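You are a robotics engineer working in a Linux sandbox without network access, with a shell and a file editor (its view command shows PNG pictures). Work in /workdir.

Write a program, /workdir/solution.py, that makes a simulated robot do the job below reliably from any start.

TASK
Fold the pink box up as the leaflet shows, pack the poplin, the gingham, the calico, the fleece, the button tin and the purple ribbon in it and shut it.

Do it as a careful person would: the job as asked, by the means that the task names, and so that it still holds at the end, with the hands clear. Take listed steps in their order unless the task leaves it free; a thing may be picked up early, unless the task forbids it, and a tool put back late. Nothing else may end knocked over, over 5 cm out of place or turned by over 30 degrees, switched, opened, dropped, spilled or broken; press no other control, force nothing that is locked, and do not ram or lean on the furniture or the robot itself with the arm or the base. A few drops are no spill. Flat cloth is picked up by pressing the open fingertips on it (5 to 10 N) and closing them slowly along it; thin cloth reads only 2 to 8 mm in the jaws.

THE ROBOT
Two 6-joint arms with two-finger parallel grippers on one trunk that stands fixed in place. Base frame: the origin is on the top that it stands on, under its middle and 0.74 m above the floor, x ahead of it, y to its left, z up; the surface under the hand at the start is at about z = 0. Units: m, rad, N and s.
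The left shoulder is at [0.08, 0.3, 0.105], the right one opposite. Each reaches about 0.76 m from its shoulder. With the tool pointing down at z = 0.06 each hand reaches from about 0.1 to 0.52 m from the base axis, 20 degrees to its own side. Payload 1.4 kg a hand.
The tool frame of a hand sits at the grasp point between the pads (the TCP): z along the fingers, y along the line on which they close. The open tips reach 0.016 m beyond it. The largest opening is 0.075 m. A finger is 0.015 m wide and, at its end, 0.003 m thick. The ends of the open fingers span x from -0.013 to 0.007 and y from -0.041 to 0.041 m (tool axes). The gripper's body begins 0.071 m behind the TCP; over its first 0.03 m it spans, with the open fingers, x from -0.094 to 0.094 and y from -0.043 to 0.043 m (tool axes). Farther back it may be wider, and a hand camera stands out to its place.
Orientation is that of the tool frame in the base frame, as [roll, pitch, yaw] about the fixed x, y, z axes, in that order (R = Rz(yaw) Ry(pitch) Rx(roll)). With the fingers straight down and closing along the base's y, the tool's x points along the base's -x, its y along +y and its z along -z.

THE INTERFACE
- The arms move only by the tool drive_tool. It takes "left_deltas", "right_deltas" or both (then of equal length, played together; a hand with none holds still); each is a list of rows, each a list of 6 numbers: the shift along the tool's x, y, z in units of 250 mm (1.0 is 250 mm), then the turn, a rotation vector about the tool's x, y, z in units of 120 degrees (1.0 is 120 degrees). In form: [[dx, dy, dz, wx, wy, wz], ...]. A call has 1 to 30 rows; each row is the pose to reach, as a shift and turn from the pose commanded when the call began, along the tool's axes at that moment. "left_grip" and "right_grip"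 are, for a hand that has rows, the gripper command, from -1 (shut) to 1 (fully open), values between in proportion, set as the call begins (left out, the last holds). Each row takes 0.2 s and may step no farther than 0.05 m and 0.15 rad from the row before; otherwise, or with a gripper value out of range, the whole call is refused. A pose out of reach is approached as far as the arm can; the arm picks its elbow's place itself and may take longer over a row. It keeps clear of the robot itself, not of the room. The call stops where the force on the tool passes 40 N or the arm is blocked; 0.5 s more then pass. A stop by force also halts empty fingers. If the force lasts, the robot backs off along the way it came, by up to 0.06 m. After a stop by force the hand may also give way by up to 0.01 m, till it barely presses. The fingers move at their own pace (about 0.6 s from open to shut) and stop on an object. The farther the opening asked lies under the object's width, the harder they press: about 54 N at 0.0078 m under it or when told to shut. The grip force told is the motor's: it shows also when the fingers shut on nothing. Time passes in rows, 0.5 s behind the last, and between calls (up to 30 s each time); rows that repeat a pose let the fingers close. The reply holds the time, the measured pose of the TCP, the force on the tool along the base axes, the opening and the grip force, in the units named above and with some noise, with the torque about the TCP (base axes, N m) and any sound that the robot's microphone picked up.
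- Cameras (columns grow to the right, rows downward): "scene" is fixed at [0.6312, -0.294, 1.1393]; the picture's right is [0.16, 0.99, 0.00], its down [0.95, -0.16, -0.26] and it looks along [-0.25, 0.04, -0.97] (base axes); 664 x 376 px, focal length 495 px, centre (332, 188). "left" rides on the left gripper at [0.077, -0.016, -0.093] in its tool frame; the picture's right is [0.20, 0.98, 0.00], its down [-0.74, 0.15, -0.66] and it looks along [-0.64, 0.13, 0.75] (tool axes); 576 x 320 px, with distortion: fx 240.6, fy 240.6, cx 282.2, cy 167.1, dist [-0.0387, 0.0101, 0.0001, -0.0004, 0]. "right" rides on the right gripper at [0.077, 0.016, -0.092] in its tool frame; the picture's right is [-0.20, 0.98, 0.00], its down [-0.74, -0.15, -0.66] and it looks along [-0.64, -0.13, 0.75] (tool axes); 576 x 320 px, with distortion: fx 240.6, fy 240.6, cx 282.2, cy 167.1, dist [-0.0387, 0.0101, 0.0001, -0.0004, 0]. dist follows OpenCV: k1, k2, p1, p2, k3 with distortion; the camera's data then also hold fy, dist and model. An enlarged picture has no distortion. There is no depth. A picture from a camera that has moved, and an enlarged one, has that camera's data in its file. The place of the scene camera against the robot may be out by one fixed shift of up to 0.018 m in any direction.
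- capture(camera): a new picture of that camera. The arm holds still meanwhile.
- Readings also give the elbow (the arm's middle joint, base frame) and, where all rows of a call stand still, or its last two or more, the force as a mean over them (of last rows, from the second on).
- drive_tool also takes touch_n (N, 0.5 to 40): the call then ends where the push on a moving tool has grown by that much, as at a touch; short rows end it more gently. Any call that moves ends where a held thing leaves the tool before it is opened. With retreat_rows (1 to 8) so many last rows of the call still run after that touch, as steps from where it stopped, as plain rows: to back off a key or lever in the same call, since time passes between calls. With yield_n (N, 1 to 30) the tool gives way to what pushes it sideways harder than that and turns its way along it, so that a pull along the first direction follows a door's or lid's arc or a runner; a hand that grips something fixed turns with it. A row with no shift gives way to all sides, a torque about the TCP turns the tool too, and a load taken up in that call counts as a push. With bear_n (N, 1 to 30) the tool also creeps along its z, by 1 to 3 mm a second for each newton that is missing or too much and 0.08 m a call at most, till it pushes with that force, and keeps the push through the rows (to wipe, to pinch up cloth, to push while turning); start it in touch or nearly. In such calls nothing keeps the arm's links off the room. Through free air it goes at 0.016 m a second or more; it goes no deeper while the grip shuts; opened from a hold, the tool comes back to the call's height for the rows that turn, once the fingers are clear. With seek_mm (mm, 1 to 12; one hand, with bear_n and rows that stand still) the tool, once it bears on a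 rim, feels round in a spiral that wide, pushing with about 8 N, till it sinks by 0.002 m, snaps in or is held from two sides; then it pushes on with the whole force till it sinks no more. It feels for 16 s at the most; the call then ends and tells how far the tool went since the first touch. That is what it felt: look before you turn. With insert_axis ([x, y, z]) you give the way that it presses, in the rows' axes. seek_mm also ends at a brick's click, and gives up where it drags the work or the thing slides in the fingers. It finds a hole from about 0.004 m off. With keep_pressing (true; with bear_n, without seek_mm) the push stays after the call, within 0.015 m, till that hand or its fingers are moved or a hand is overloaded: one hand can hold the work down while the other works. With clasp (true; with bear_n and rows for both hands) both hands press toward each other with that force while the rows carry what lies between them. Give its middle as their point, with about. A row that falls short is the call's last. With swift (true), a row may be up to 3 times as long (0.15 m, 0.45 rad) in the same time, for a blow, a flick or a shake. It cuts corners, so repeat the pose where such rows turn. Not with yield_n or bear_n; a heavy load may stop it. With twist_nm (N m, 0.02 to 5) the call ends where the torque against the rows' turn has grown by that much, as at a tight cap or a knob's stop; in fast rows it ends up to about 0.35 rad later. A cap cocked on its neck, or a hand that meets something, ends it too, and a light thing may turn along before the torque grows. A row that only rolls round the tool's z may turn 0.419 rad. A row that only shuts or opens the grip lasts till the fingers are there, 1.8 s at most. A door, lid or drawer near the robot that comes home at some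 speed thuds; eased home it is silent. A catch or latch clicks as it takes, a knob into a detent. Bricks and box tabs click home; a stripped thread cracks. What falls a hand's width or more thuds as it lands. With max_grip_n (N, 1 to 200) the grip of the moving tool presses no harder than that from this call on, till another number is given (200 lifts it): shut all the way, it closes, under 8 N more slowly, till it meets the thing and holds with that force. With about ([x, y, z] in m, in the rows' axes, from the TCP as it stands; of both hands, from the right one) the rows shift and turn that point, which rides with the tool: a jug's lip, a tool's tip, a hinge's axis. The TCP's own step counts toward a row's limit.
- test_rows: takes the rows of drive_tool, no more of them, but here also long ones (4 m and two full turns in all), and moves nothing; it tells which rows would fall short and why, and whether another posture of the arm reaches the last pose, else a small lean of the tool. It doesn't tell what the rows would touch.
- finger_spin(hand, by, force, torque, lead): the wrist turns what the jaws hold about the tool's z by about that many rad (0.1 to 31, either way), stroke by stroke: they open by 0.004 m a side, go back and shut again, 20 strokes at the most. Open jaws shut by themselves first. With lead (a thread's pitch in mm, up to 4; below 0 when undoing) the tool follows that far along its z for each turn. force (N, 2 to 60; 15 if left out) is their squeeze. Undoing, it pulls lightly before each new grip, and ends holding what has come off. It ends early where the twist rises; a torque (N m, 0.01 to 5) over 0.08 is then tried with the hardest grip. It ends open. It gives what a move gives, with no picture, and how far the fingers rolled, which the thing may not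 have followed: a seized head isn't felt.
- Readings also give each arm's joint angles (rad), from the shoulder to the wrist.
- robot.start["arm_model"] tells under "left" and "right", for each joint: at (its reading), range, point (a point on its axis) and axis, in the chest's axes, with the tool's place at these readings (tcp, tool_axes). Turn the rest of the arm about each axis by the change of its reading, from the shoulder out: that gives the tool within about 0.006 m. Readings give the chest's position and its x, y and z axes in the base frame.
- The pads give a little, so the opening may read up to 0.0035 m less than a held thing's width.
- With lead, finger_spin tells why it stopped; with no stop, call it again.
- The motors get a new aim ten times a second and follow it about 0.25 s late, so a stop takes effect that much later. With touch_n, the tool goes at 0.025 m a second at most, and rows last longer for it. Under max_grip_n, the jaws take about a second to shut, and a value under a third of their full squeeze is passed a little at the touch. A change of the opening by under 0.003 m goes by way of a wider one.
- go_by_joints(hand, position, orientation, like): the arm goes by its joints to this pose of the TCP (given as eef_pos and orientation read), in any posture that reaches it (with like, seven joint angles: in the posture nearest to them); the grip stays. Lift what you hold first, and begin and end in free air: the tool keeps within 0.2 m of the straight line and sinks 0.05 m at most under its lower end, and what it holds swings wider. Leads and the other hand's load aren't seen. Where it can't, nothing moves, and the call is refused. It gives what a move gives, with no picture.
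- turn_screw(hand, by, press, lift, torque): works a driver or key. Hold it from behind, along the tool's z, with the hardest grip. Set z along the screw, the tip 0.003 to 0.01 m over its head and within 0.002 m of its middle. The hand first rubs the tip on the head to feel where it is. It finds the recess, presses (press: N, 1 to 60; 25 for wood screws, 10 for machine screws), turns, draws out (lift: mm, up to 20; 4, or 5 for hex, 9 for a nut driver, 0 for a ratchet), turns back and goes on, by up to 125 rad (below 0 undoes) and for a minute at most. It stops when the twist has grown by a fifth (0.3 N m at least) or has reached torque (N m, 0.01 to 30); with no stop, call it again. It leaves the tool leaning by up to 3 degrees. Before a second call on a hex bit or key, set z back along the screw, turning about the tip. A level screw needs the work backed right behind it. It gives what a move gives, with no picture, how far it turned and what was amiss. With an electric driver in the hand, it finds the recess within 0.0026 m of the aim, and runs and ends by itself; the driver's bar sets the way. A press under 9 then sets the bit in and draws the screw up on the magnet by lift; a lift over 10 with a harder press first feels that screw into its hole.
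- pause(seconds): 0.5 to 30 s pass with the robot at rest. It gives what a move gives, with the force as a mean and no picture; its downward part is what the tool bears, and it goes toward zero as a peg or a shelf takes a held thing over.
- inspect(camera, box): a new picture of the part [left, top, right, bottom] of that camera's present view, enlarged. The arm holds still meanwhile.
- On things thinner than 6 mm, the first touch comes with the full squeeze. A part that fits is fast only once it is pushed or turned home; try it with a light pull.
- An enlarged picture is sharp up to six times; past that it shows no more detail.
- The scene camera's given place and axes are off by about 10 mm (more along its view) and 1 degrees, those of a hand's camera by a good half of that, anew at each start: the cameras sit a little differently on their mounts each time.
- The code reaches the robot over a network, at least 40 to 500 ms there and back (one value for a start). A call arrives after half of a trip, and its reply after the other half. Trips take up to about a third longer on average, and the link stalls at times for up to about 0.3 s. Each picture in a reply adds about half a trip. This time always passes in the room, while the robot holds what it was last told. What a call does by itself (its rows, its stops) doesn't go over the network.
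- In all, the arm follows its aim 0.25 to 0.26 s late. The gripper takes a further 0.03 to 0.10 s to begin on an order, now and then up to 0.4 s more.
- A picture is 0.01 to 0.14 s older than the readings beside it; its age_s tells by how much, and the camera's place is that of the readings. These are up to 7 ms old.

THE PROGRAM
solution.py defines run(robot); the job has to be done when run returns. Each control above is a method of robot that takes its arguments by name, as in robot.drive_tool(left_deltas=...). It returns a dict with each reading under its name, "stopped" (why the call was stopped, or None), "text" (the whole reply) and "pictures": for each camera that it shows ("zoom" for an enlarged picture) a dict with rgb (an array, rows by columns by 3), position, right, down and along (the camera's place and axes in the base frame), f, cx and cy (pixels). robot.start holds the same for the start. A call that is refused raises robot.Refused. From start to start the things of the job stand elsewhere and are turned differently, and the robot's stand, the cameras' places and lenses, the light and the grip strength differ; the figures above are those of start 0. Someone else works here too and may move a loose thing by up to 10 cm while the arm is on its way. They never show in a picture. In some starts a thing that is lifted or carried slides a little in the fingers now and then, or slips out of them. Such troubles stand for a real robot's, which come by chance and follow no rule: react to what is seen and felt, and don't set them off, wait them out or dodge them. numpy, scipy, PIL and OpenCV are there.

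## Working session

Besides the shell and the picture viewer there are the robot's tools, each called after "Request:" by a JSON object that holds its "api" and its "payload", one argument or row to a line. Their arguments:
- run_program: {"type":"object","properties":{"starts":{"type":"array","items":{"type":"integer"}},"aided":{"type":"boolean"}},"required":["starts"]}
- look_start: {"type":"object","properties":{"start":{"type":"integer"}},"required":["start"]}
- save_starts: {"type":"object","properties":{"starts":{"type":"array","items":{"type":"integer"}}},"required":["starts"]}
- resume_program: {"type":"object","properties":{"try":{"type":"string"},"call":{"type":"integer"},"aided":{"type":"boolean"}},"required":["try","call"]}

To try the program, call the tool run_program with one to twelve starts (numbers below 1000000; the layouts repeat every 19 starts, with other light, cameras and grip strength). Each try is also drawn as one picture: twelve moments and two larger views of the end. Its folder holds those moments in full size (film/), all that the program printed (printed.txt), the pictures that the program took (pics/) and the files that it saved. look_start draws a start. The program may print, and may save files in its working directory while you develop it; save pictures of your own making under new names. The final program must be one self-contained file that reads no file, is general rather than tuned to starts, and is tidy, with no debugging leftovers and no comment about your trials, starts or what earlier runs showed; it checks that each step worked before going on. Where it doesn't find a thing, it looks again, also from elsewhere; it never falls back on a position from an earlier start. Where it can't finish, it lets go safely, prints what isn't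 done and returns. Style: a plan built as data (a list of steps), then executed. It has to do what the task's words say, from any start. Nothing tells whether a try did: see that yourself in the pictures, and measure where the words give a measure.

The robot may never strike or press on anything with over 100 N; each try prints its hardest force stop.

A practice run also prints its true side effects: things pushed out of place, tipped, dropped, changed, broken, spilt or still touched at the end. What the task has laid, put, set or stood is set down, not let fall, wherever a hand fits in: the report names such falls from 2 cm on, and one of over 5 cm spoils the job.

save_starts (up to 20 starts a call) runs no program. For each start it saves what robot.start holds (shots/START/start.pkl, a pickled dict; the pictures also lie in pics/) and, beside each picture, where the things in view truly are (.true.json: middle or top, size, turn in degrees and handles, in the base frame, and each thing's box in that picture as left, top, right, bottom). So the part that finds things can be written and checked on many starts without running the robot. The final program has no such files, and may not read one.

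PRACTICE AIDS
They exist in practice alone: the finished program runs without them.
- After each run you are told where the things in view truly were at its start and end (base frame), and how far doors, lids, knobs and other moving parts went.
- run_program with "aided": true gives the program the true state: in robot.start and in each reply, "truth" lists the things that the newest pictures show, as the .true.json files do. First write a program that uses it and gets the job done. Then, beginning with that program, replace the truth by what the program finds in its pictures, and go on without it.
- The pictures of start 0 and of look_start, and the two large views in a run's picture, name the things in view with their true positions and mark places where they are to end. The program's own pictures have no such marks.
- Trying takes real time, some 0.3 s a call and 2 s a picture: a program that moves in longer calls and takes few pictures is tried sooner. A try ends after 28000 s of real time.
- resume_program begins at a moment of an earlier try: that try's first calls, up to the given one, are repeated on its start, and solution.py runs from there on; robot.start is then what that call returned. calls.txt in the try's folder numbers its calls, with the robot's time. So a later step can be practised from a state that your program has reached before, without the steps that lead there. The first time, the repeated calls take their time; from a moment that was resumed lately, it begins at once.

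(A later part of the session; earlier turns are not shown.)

```bash
cd /workdir && ls . src dev old old/src1 && wc -l src/* && cat src/a_geometry.py src/b_arm.py
```

```text
.:
__pycache__
dev
old
pics
runs
shots
solution.py
src
start0

dev:
cal1.pkl
clash.py
dry.py
ed.py
fitk.py
harness.py
last.sh
lg.sh
lib0.py
lib1.py
load.py
mk.sh
rect1.py
sheet.py
st.py
t1.py
t2.py
top.py

old:
cal1.py
cal2.py
cal3.py
cal4.py
cal5.py
cal6.py
e1.py
e2.py
e3.py
e4.py
e5.py
e6.py
e7.py
harness1.py
p0.py
p1.py
p2.py
p3.py
p4.py
p5.py
q1.py
q2.py
q3.py
src1
x1.py
x2.py
x3.py
y1.py
y2.py
y3.py
y4.py
y5.py
y6.py
z1.py
z2.py
z3.py
z4.py
z5.py
z6.py
z7.py

old/src1:
a_geometry.py
b_arm.py
c_picture.py
d_box.py
e_calibrate.py
f_job.py

src:
a_geometry.py
b_arm.py
c_picture.py
d_box.py
e_calibrate.py
f_job.py
   98 src/a_geometry.py
  210 src/b_arm.py
   62 src/c_picture.py
  205 src/d_box.py
  138 src/e_calibrate.py
   74 src/f_job.py
  787 total
import itertools
from dataclasses import dataclass

import cv2
import numpy as np
from scipy.ndimage import map_coordinates
from scipy.optimize import least_squares
from scipy.spatial.transform import Rotation

# ---------------------------------------------------------------- geometry
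# Poses are 4 x 4 matrices in metres. Angles are in degrees, but for the arms' joints.

MM = 1e-3
DEG = np.pi / 180
X, Y, Z = np.eye(3)
LEVEL = X + Y


class Failed(Exception):
    """A step did not have its effect, or cannot be carried out."""


def vec(*parts):
    return np.array(parts, float)


def mm(*parts):
    return vec(*parts) * MM


def norm(v):
    return np.linalg.norm(v, axis=-1)


def unit(v):
    return v / (norm(v)[..., None] + 1e-12)


def rot(rotvec):
    """The rotation matrix of a rotation vector given in degrees."""
    return cv2.Rodrigues(np.asarray(rotvec, float) * DEG)[0]


def rotvec(R):
    return Rotation.from_matrix(R).as_rotvec() / DEG


def pose(p=(0, 0, 0), R=np.eye(3)):
    T = np.eye(4)
    T[:3, :3], T[:3, 3] = R, p
    return T


def inv(T):
    return pose(-T[:3, :3].T @ T[:3, 3], T[:3, :3].T)


def apply(T, points):
    return points @ T[:3, :3].T + T[:3, 3]


def turned(point, turn):
    """The motion that turns by a rotation vector about a point."""
    R = rot(turn)
    return pose(point - R @ point, R)


def flat(x, y, yaw):
    return pose((x, y, 0), rot(Z * yaw))


def yaw_of(T):
    return np.arctan2(T[1, 0], T[0, 0]) / DEG


def wrap(angle, period=360):
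    return (angle + period / 2) % period - period / 2


def axes_along(z, x):
    z = unit(z)
    x = unit(x - z * (z @ x))
    return np.c_[x, np.cross(z, x), z]


def between(A, B, t):
    return pose(A[:3, 3] + t * (B[:3, 3] - A[:3, 3]), A[:3, :3] @ rot(t * rotvec(A[:3, :3].T @ B[:3, :3])))


def raised(T, height):
    return pose(Z * height * MM) @ T


def apart(A, B):
    """How far two poses differ: metres and degrees."""
    return norm(A[:3, 3] - B[:3, 3]), norm(rotvec(A[:3, :3].T @ B[:3, :3]))


# ---------------------------------------------------------------- the arms

UPPER, FORE, WRIST, TOOL = vec(0, 0, 0.264), vec(-0.06, 0, 0.245), vec(0, 0, 0.074), vec(0.044, 0, 0.1663)
JOINT_LOW = vec(-2.58, -1.53, 0.45, -1.53, -1.53, -2.05)
JOINT_HIGH = vec(2.58, 2.05, 3.05, 1.53, 1.53, 2.05)
STIFFNESS = vec(80, 80, 80, 10, 10, 10)             # N m / rad of the motors
FLEX = vec(0, 0.045, 0.03, 0.45, 0.6, 0) * DEG      # rad / N m that the readings don't show
DOWN = np.diag([-1.0, 1, -1])
TIP = mm(0, 0, 16)
OPEN = 75
HAND_HULL = mm(*[(x, s * y, z) for s in (-1, 1) for x, y, z in
                 ((0, 41, 16), (94, 43, -70), (-94, 43, -50), (110, 20, -90), (0, 65, -55))])


def tip_at(point, R, tip=TIP):
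    """The pose of the TCP that puts a point of the tool at a place."""
    return pose(point - R @ tip, R)


class Arm:
    """One arm's kinematics, with what the calibration finds out about it."""

    def __init__(self, side, start):
        self.side = side
        self.foot = vec(0.06, 0.3 if side == "left" else -0.3, 0.1049)
        self.base = np.eye(4)
        self.offset = np.zeros(6)
        self.bias = np.zeros(6)
        self.read(start)
        self.command = self.reading
        self.goal = self.now
        self.mount = inv(self.reading) @ Picture(start["pictures"][side]).camera

    def read(self, reply):
        get = lambda name: reply[f"{self.side}_{name}"]
        self.reading = pose(get("eef_pos"), Rotation.from_euler("xyz", get("orientation")).as_matrix())
        self.force = vec(*reply.get(f"{self.side}_mean force", get("force")))
        self.gap = get("finger_gap") / MM

    def chain(self, q):
        """A point on each joint's axis, these axes, and the pose of the TCP."""
        q = q / DEG
        swing = rot(Z * q[0])
        upper, fore, wrist = (swing @ rot(Y * a) for a in np.cumsum(q[1:4]))
        R = wrist @ rot(X * q[4]) @ rot(Z * q[5])
        points = np.cumsum([self.foot, 0.02 * swing[:, 0], upper @ UPPER, fore @ FORE, wrist @ WRIST, R @ TOOL], 0)
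        return points, np.array([Z, *[swing[:, 1]] * 3, wrist[:, 0], R[:, 2]]), pose(points[5], R)

    def solve(self, T):
        """The joint angles for a pose as it is read; out of reach, the elbow goes past its range."""
        p = apply(T, -TOOL) - self.foot
        swing = np.arctan2(p[1], p[0])
        M = rot(-Z * swing / DEG) @ T[:3, :3]
        pitch = (np.arctan2(M[0, 2], M[2, 2]) + 0.5) % (2 * np.pi) - 0.5
        r, z = np.hypot(p[0], p[1]) - 0.02 - WRIST[2] * np.sin(pitch), p[2] - WRIST[2] * np.cos(pitch)
        a, b = UPPER[2], np.hypot(FORE[0], FORE[2])
        bend = np.arccos(np.clip((r * r + z * z - a * a - b * b) / (2 * a * b), -1, 1))
        shoulder = np.arctan2(r, z) - np.arctan2(b * np.sin(bend), a + b * np.cos(bend))
        elbow = bend - np.arctan2(FORE[0], FORE[2])
        return vec(swing, shoulder, elbow, pitch - shoulder - elbow,
                   -np.arcsin(np.clip(M[1, 2], -1, 1)), np.arctan2(M[1, 0], M[1, 1]))

    def sag(self, q):
        """How far the links' weight bends each joint beyond its reading."""
        points, axes, T = self.chain(q)
        masses = vec(0, 1.4, 1.0, 0.45, 0.4, 0.7)
        centres = np.array([points[0], points[1:3].mean(0), points[2:4].mean(0), points[4],
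                            apply(T, -TOOL[2] * Z), apply(T, vec(0.008, 0, -0.09))])
        beyond = lambda v: np.cumsum(v[::-1], 0)[::-1]
        levers = beyond(masses[:, None] * centres) - beyond(masses)[:, None] * points
        return FLEX * 9.81 * (axes[:, 1] * levers[:, 0] - axes[:, 0] * levers[:, 1])

    def true_pose(self, q):
        return self.base @ self.chain(q + self.offset + self.sag(q))[2]

    def joints(self, T):
        """The joint readings at which the TCP truly stands at a pose."""
        q = self.solve(inv(self.base) @ T) - self.offset
        return q - self.sag(q)

    def slack(self, T):
        """How far the nearest joint is from its end at a pose (rad; below 0 it is out of reach)."""
        q = self.joints(T)
        return min((q - JOINT_LOW).min(), (JOINT_HIGH - q).min())

    def pressing(self, T, force, tip=TIP):
        """The pose to command so that the soft joints, held at T, push with that force."""
        q = self.joints(T)
        points, axes, tool = self.chain(q)
        return self.true_pose(q + np.cross(axes, apply(tool, tip) - points) @ force / STIFFNESS)

    @property
    def now(self):
        return self.true_pose(self.solve(self.reading))

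    def lag(self, T):
        """From where the fingertips would be at a pose to where they are (mm)."""
        return (apply(self.now, TIP) - apply(T, TIP)) / MM

    def facing(self, point, lean=0, spin=0):
        """The hand's orientation over a point: down, but for a lean away from the shoulder."""
        out = unit((point - self.foot) * LEVEL)
        return axes_along(out * np.tan(lean * DEG) - Z, -out) @ rot(Z * spin)

    def within_reach(self, T):
        """The pose, leant outward about the fingertips as far as the arm needs it."""
        across = unit(np.cross(apply(T, -TOOL) - self.foot, Z))
        leant = (turned(apply(T, TIP), across * lean) @ T for lean in range(0, 70, 2))
        return next((P for P in leant if self.slack(P) > 0.04), T)

    def swing_to(self, start, end):
        """A way between two poses along which all joints turn evenly."""
        a, b = self.joints(start), self.joints(end)
        count = int(np.abs(b - a).max() / 0.08) + 1
        return [self.true_pose(a + (b - a) * i / count) for i in range(1, count)] + [end]


class Body:
    """Moves the hands along true poses, and takes pictures."""

    def __init__(self, robot):
        self.robot = robot
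        self.left, self.right = self.arms = Arm("left", robot.start), Arm("right", robot.start)
        self.clicks = 0
        self.scene_camera = Picture(robot.start["pictures"]["scene"]).camera

    def read(self, reply):
        for arm in self.arms:
            arm.read(reply)
        self.clicks += reply["text"].count("click")

    def wait(self, seconds):
        self.read(self.robot.pause(seconds=seconds))

    def move(self, arm, way, gap=None, **options):
        if gap is not None:
            options[f"{arm.side}_grip"] = float(2 * gap / OPEN - 1)
        self.move_together([arm], [[T] for T in way], **options)

    def move_together(self, arms, way, step=40, turn=7.5, rest=0, **options):
        """The way lists a pose for each of the arms; a row takes at most step mm and turn degrees."""
        rows, last = [], [arm.goal for arm in arms]
        for poses in way:
            shift, angle = np.max([apart(A, B) for A, B in zip(last, poses)], 0)
            count = int(max(shift / (step * MM), angle / turn) * 0.999) + 1
            rows += [[between(A, B, (i + 1) / count) for A, B in zip(last, poses)] for i in range(count)]
            last = poses
        rows += [last] * rest
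        for arm, poses in zip(arms, zip(*rows)):
            if min(arm.slack(T) for T in poses) < min(0, arm.slack(arm.goal)) - 0.02:
                raise Failed(f"a place is out of the {arm.side} arm's reach")
        for first in range(0, len(rows), 30):
            aims = []
            for arm, poses in zip(arms, zip(*rows[first:first + 30])):
                commands = [arm.chain(arm.joints(T) + arm.bias)[2] for T in poses]
                deltas = [inv(arm.command) @ T for T in commands]
                options[f"{arm.side}_deltas"] = [np.r_[T[:3, 3] / 0.25, rotvec(T[:3, :3]) / 120].tolist() for T in deltas]
                aims.append((commands[-1], poses[-1]))
            reply = self.robot.drive_tool(**options)
            self.read(reply)
            for arm, aim in zip(arms, aims):
                arm.command, arm.goal = aim
            if reply["stopped"] or "out of reach" in reply["text"]:
                for arm in self.arms if reply["stopped"] else arms:
                    arm.command, arm.goal, arm.bias = arm.reading, arm.now, np.zeros(6)
                raise Failed(f"a move was cut short ({reply['stopped'] or 'out of reach'})")

    def settle(self, arm, T, tolerance=1.5):
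        """Make up for the joints' friction till the fingertips are within so many mm of a pose."""
        for _ in range(3):
            if norm(arm.lag(T)) > tolerance:
                arm.bias = np.clip(arm.bias + 0.7 * (arm.joints(T) - arm.joints(arm.now)), -0.06, 0.06)
                self.move(arm, [], rest=1)

    def relax(self, arm):
        if arm.bias.any():
            arm.goal, arm.bias = arm.true_pose(arm.joints(arm.goal) + arm.bias), np.zeros(6)

    def grip(self, arm, gap, **options):
        self.move(arm, [], gap=gap, rest=5, **options)

    def travel(self, arm, T, above, **options):
        """Go to a pose through the free air, the whole hand staying so many mm above the table."""
        self.relax(arm)
        lifted = lambda P: arm.within_reach(raised(P, max(0, above - apply(P, HAND_HULL)[:, 2].min() / MM)))
        start, end = lifted(arm.goal), lifted(T)
        way = arm.swing_to(arm.goal, start) + [lifted(P) for P in arm.swing_to(start, end)] + arm.swing_to(end, T)
        self.move(arm, thin_out(arm.goal, way), **options)

    def picture(self, arm=None):
        name = arm.side if arm else "scene"
        if arm:
            self.wait(0.5)
        picture = Picture(self.robot.capture(camera=name)["pictures"][name])
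        if arm:
            picture.joints = arm.solve(arm.reading)
        picture.camera = arm.now @ arm.mount if arm else self.scene_camera
        return picture


def thin_out(start, way):
    """Leave out the poses of a way that one row can skip."""
    kept = [start]
    for T, following in zip(way, way[1:]):
        shift, angle = apart(kept[-1], following)
        if shift > 0.03 or angle > 7:
            kept.append(T)
    return kept[1:] + way[-1:]
```

```bash
cd /workdir && cat src/c_picture.py src/d_box.py
```

```text
# ---------------------------------------------------------------- pictures

def sample(image, pixels):
    return map_coordinates(image, [pixels[..., 1], pixels[..., 0]], order=1, mode="nearest")


def blur(image, sigma):
    return cv2.GaussianBlur(image, (0, 0), sigma)


def grow(mask, size):
    return cv2.dilate(mask.astype(np.uint8), np.ones((size, size), np.uint8)) > 0


class Picture:
    """A picture freed of distortion, its camera's pose, and what its colours tell."""

    def __init__(self, data):
        self.f, self.centre = data["f"], vec(data["cx"], data["cy"]) - 0.5
        left, _, right = np.linalg.svd(np.c_[data["right"], data["down"], data["along"]])
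        self.camera = pose(data["position"], left @ right)
        self.joints = None
        rgb = np.asarray(data["rgb"], np.float32)
        if data.get("dist") is not None:
            lens = lambda fy: vec((self.f, 0, self.centre[0]), (0, fy, self.centre[1]), (0, 0, 1))
            rgb = cv2.undistort(rgb, lens(data["fy"]), vec(*data["dist"]), None, lens(self.f))
        self.rgb = rgb
        r, g, b = cv2.split(blur(rgb, 0.8))
        total = r + g + b + 30
        self.light = np.log(total)
        self.rosy = np.maximum(r + b - 2 * g, 0)
        self.pink = (self.rosy > 0.05 * total) & (r > b)
        self.green = (g - r > 0.035 * total) & (g >= b)
        smooth = cv2.blur(rgb, (5, 5))
        top, colour = smooth.max(2), np.ptp(smooth, axis=2)
        overhead = self.camera[2, 3] > 0.7
        robot = ((top < 125) & (colour < 14)) | (overhead & (colour < 0.13 * top))
        self.hidden = np.float32(grow(~grow(~robot, 5), 11 if overhead else 15))
        self.evidence = (2 * np.float32(self.pink) - 1) * (1 - self.hidden)

    def project(self, points):
        """The pixels of the points, and their depths."""
        local = apply(inv(self.camera), points)
        depth = np.maximum(local[..., 2], 1e-3)
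        return self.centre + self.f * local[..., :2] / depth[..., None], depth

    def rays(self, pixels):
        local = np.concatenate([(pixels - self.centre) / self.f, np.ones_like(pixels[..., :1])], -1)
        return local @ self.camera[:3, :3].T

    def shows(self, pixels):
        inside = ((pixels > 4) & (pixels < vec(*self.light.shape[::-1]) - 5)).all(-1)
        return inside & (sample(self.hidden, pixels) < 0.5)

    def from_above(self, image, corner, size, cell, height=0.0):
        """The image laid on a level plane: columns along x and rows along y, from that corner."""
        corners = vec((0, 0), (1, 0), (1, 1), (0, 1)) * size
        pixels = self.project(np.c_[corner + corners * cell, [height] * 4])[0]
        warp = cv2.getPerspectiveTransform(np.float32(pixels), np.float32(corners))
        return cv2.warpPerspective(np.float32(image), warp, tuple(size))


# ---------------------------------------------------------------- the box
# The box's frame: the origin under the middle of its floor, x to its right, y toward the lid, z up.

CARD = 3 * MM


def mirrored(half):
    return half + [(-x, y) for x, y in half[::-1]]


def panel_table():
    """name: (parent, a point of the crease, the way the panel runs from it, outline), flat and in mm."""
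    table = {
        "floor": (None, (0, 0), (0, 1), mirrored([(101.5, -71.6), (101.5, 71.6)])),
        "front wall": ("floor", (0, -71.6), (0, -1), mirrored([(103, -110.6), (103, -71.6)])),
        "wall top": ("front wall", (0, -110.6), (0, -1), mirrored([(99, -117.2), (99, -110.6)])),
        "inner wall": ("wall top", (0, -117.2), (0, -1), mirrored(
            [(38.8, -154), (38.8, -156.8), (73.5, -156.8), (73.5, -154), (95.8, -154), (98.8, -117.2)])),
        "back wall": ("floor", (0, 71.6), (0, 1), mirrored([(102, 71.6), (102, 110.3)])),
        "lid": ("back wall", (0, 110.3), (0, 1), mirrored([(97.4, 110.3), (97.4, 243.4)])),
        "flap": ("lid", (0, 243.4), (0, 1), mirrored([(92.6, 243.4), (80.2, 275.4)])),
    }
    for side, s in (("left", -1), ("right", 1)):
        for name, parent, point, way, outline in (
                ("side", "floor", (101.5, 0), (1, 0), [(101.5, -68.2), (140.7, -68.2), (140.7, 68.2), (101.5, 68.2)]),
                ("front ear", f"{side} side", (122, -68.2), (0, -1),
                 [(105.2, -68.2), (105.2, -117.6), (129, -117.6), (138.8, -98.4), (138.8, -68.2)]),
                ("back ear", f"{side} side", (122, 68.2), (0, 1),
                 [(138.8, 68.2), (138.8, 95.4), (128.6, 115.4), (105.2, 115.4), (105.2, 68.2)]),
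                ("wing", "lid", (96.8, 180), (1, 0), [(96.8, 119), (109.4, 124), (116.4, 131), (122.3, 140.2),
                                                      (128.1, 152), (128.1, 225.6), (96.8, 238.7)])):
            table[f"{side} {name}"] = (parent, (s * point[0], point[1]), (s * way[0], way[1]),
                                       [(s * x, y) for x, y in outline[::s]])
    return table


class Panel:
    def __init__(self, name, parent, point, way, outline):
        self.name, self.parent = name, parent
        self.crease = mm(*point, 1.5)
        self.way = vec(*way, 0)
        self.axis = np.cross(self.way, Z)
        self.outline = mm(*[(x, y, 1.5) for x, y in outline])
        rim, along = [], []
        for a, b in zip(self.outline, np.roll(self.outline, -1, 0)):
            length = norm(b - a)
            for d in np.linspace(3 * MM, length - 3 * MM, int(length / (5 * MM))) if length > 9 * MM else []:
                rim.append(a + d * unit(b - a))
                along.append(unit(b - a))
        self.rim, self.along = np.array(rim), np.array(along)


PANELS = {name: Panel(name, *entry) for name, entry in panel_table().items()}


def lineage(name):
    return [] if name is None else [name] + lineage(PANELS[name].parent)


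def in_front(camera, corners):
    """The part of a polygon that lies in front of a camera."""
    depth = apply(inv(camera), corners)[:, 2] - 0.02
    if depth.min() > 0:
        return corners
    kept = []
    for a, b, da, db in zip(corners, np.roll(corners, -1, 0), depth, np.roll(depth, -1)):
        kept += [a] * int(da > 0) + ([a + (b - a) * da / (da - db)] if da * db < 0 else [])
    return np.array(kept)


@dataclass
class Matches:
    """Points of the box's outline, each with the plane through the camera of the edge seen near it."""
    panels: np.ndarray
    points: np.ndarray
    planes: np.ndarray
    due: int


class Box:
    """Where the box is believed to lie, and how far each crease is folded."""

    def __init__(self, T, angles=None):
        self.T = T
        self.angles = dict(angles or dict.fromkeys(PANELS, 0.0))

    def changed(self, angles):
        return Box(self.T, {**self.angles, **angles})

    def at(self, T):
        return Box(T, self.angles)

    def tipped(self, crease, angle):
        """The whole box turned about the line of a crease, so that the floor rises from it."""
        return self.at(self.T @ turned(PANELS[crease].crease, -PANELS[crease].axis * angle))

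    @property
    def lid_angle(self):
        return self.angles["back wall"] + self.angles["lid"]

    def rim(self):
        frames = self.frames()
        return np.vstack([apply(frames[name], panel.rim) for name, panel in PANELS.items()])

    def frames(self):
        """For each panel, the motion from its place in the flat blank to where it is."""
        frames = {None: self.T}
        for name, panel in PANELS.items():
            frames[name] = frames[panel.parent] @ turned(panel.crease, panel.axis * self.angles[name])
        return frames

    def cover(self, picture, frames=None):
        """The part of a picture that the box should cover."""
        frames = frames or self.frames()
        mask = np.zeros(picture.light.shape, np.float32)
        for name, panel in PANELS.items():
            for face in (-CARD / 2, CARD / 2):
                corners = in_front(picture.camera, apply(frames[name], panel.outline + face * Z))
                if len(corners) > 2:
                    cv2.fillPoly(mask, [np.int32(16 * picture.project(corners)[0])], 1, shift=4)
        return mask

    def agreement(self, pictures):
        """How many pixels the box would cover that are pink, less those that are not."""
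        frames = self.frames()
        return sum(float(np.vdot(picture.evidence, self.cover(picture, frames))) for picture in pictures)

    def outline_matches(self, picture, reach):
        """Look for the box's outline within so many pixels of where it should be."""
        frames = self.frames()
        names = np.concatenate([[name] * len(panel.rim) for name, panel in PANELS.items()])
        middle = self.rim()
        along = np.vstack([panel.along @ frames[name][:3, :3].T for name, panel in PANELS.items()])
        face = np.vstack([np.tile(frames[name][:3, 2], (len(panel.rim), 1)) for name, panel in PANELS.items()])
        eye = picture.camera[:3, 3]
        out = unit(np.cross(along, middle - eye))
        out *= np.sign((out * np.cross(along, face)).sum(1))[:, None]
        points = middle + face * np.sign(((eye - middle) * face).sum(1))[:, None] * CARD / 2
        pixels, depth = picture.project(points)
        across = unit((out @ picture.camera[:3, :3])[:, :2])
        beside = lambda offsets: pixels[:, None] + offsets[None, :, None] * across[:, None]
        free = sample(self.cover(picture, frames), beside(vec(2, 3.5, 5))).max(1) < 0.5
        offsets = np.arange(-reach - 1, reach + 1.1, 0.5)
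        profile = sample(picture.rosy, beside(offsets))
        drop, offsets = profile[:, :-4] - profile[:, 4:], offsets[2:-2]
        best = drop.max(1)
        weight = np.maximum(drop - 0.4 * best[:, None], 0) * (abs(offsets - offsets[drop.argmax(1)][:, None]) < 2.6)
        shift = (weight * offsets).sum(1) / (weight.sum(1) + 1e-9)
        seen = pixels + across * shift[:, None]
        due = free & picture.shows(pixels) & (depth > 0.03)
        good = due & picture.shows(seen) & (best > 15) & (abs(shift) < reach - 1)
        planes = np.c_[across, -(across * (seen - picture.centre)).sum(1) / picture.f] * (picture.f / depth)[:, None]
        return Matches(names[good], points[good], planes[good], int(due.sum()))

    def stepped(self, x, creases):
        """The box shifted (mm) and turned along its own axes, and with the creases folded further."""
        return Box(self.T @ flat(x[0] * MM, x[1] * MM, x[2]),
                   {**self.angles, **{name: self.angles[name] + d for name, d in zip(creases, x[3:])}})

    def fitted(self, pictures, doubt, moved):
        """The box as the pictures show it, and the share of its outline that they confirm.

        doubt tells by how many degrees each crease may be off, moved by how many mm the whole box.
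        """
        creases = list(doubt)
        spread = np.r_[moved, moved, moved / 3, list(doubt.values())]
        x = np.zeros(len(spread))
        for size in (1, 1, 0.5, 0.25, 0.12):
            for i in np.flatnonzero(spread * size > 1):
                trials = [x + np.eye(len(x))[i] * spread[i] * size * k for k in (0, -0.5, 0.5, -1, 1)]
                x = max(trials, key=lambda t: self.stepped(t, creases).agreement(pictures) - 10 * norm(t / spread) ** 2)
        for reach in (12, 8, 6, 4, 4):
            box = self.stepped(x, creases)
            matches = [box.outline_matches(picture, reach) for picture in pictures]
            rows, errors = map(np.concatenate, zip(*[box.equations(*pair, creases) for pair in zip(pictures, matches)]))
            change = np.zeros(len(x))
            for _ in range(6):
                weights = 0.2 / (1 + ((errors + rows @ change) * 4 / reach) ** 2)
                normal = rows.T @ (weights[:, None] * rows) + np.diag(spread ** -2.0)
                change = -np.linalg.solve(normal, rows.T @ (weights * errors) + x / spread ** 2)
            x = x + change
        share = (abs(errors + rows @ change) < 2).sum() / (20 + sum(found.due for found in matches))
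        return self.stepped(x, creases), share

    def searched(self, pictures):
        """The box at the place within 0.14 m at which it covers the pink in the pictures best."""
        box = self
        for shift, turn, count in ((28, 15, 5), (10, 5, 2)):
            steps = range(-count, count + 1)
            box = max((box.at(box.T @ flat(a * shift * MM, b * shift * MM, c * turn))
                       for a in steps for b in steps for c in steps[1:-1]), key=lambda b: b.agreement(pictures))
        return box

    def equations(self, picture, found, creases):
        """The misfit of each matched point in pixels, and how it changes with each number of stepped()."""
        points, normals = found.points, found.planes @ picture.camera[:3, :3].T
        frames = self.frames()
        columns = [normals @ self.T[:3, :2] * MM, np.cross(points - self.T[:3, 3], normals)[:, 2:] * DEG]
        for name in creases:
            moves = np.isin(found.panels, [other for other in PANELS if name in lineage(other)])
            lever = points - apply(frames[name], PANELS[name].crease)
            columns.append((moves * (np.cross(lever, normals) @ frames[name][:3, :3] @ PANELS[name].axis) * DEG)[:, None])
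        return np.hstack(columns), (normals * (points - picture.camera[:3, 3])).sum(1)
```

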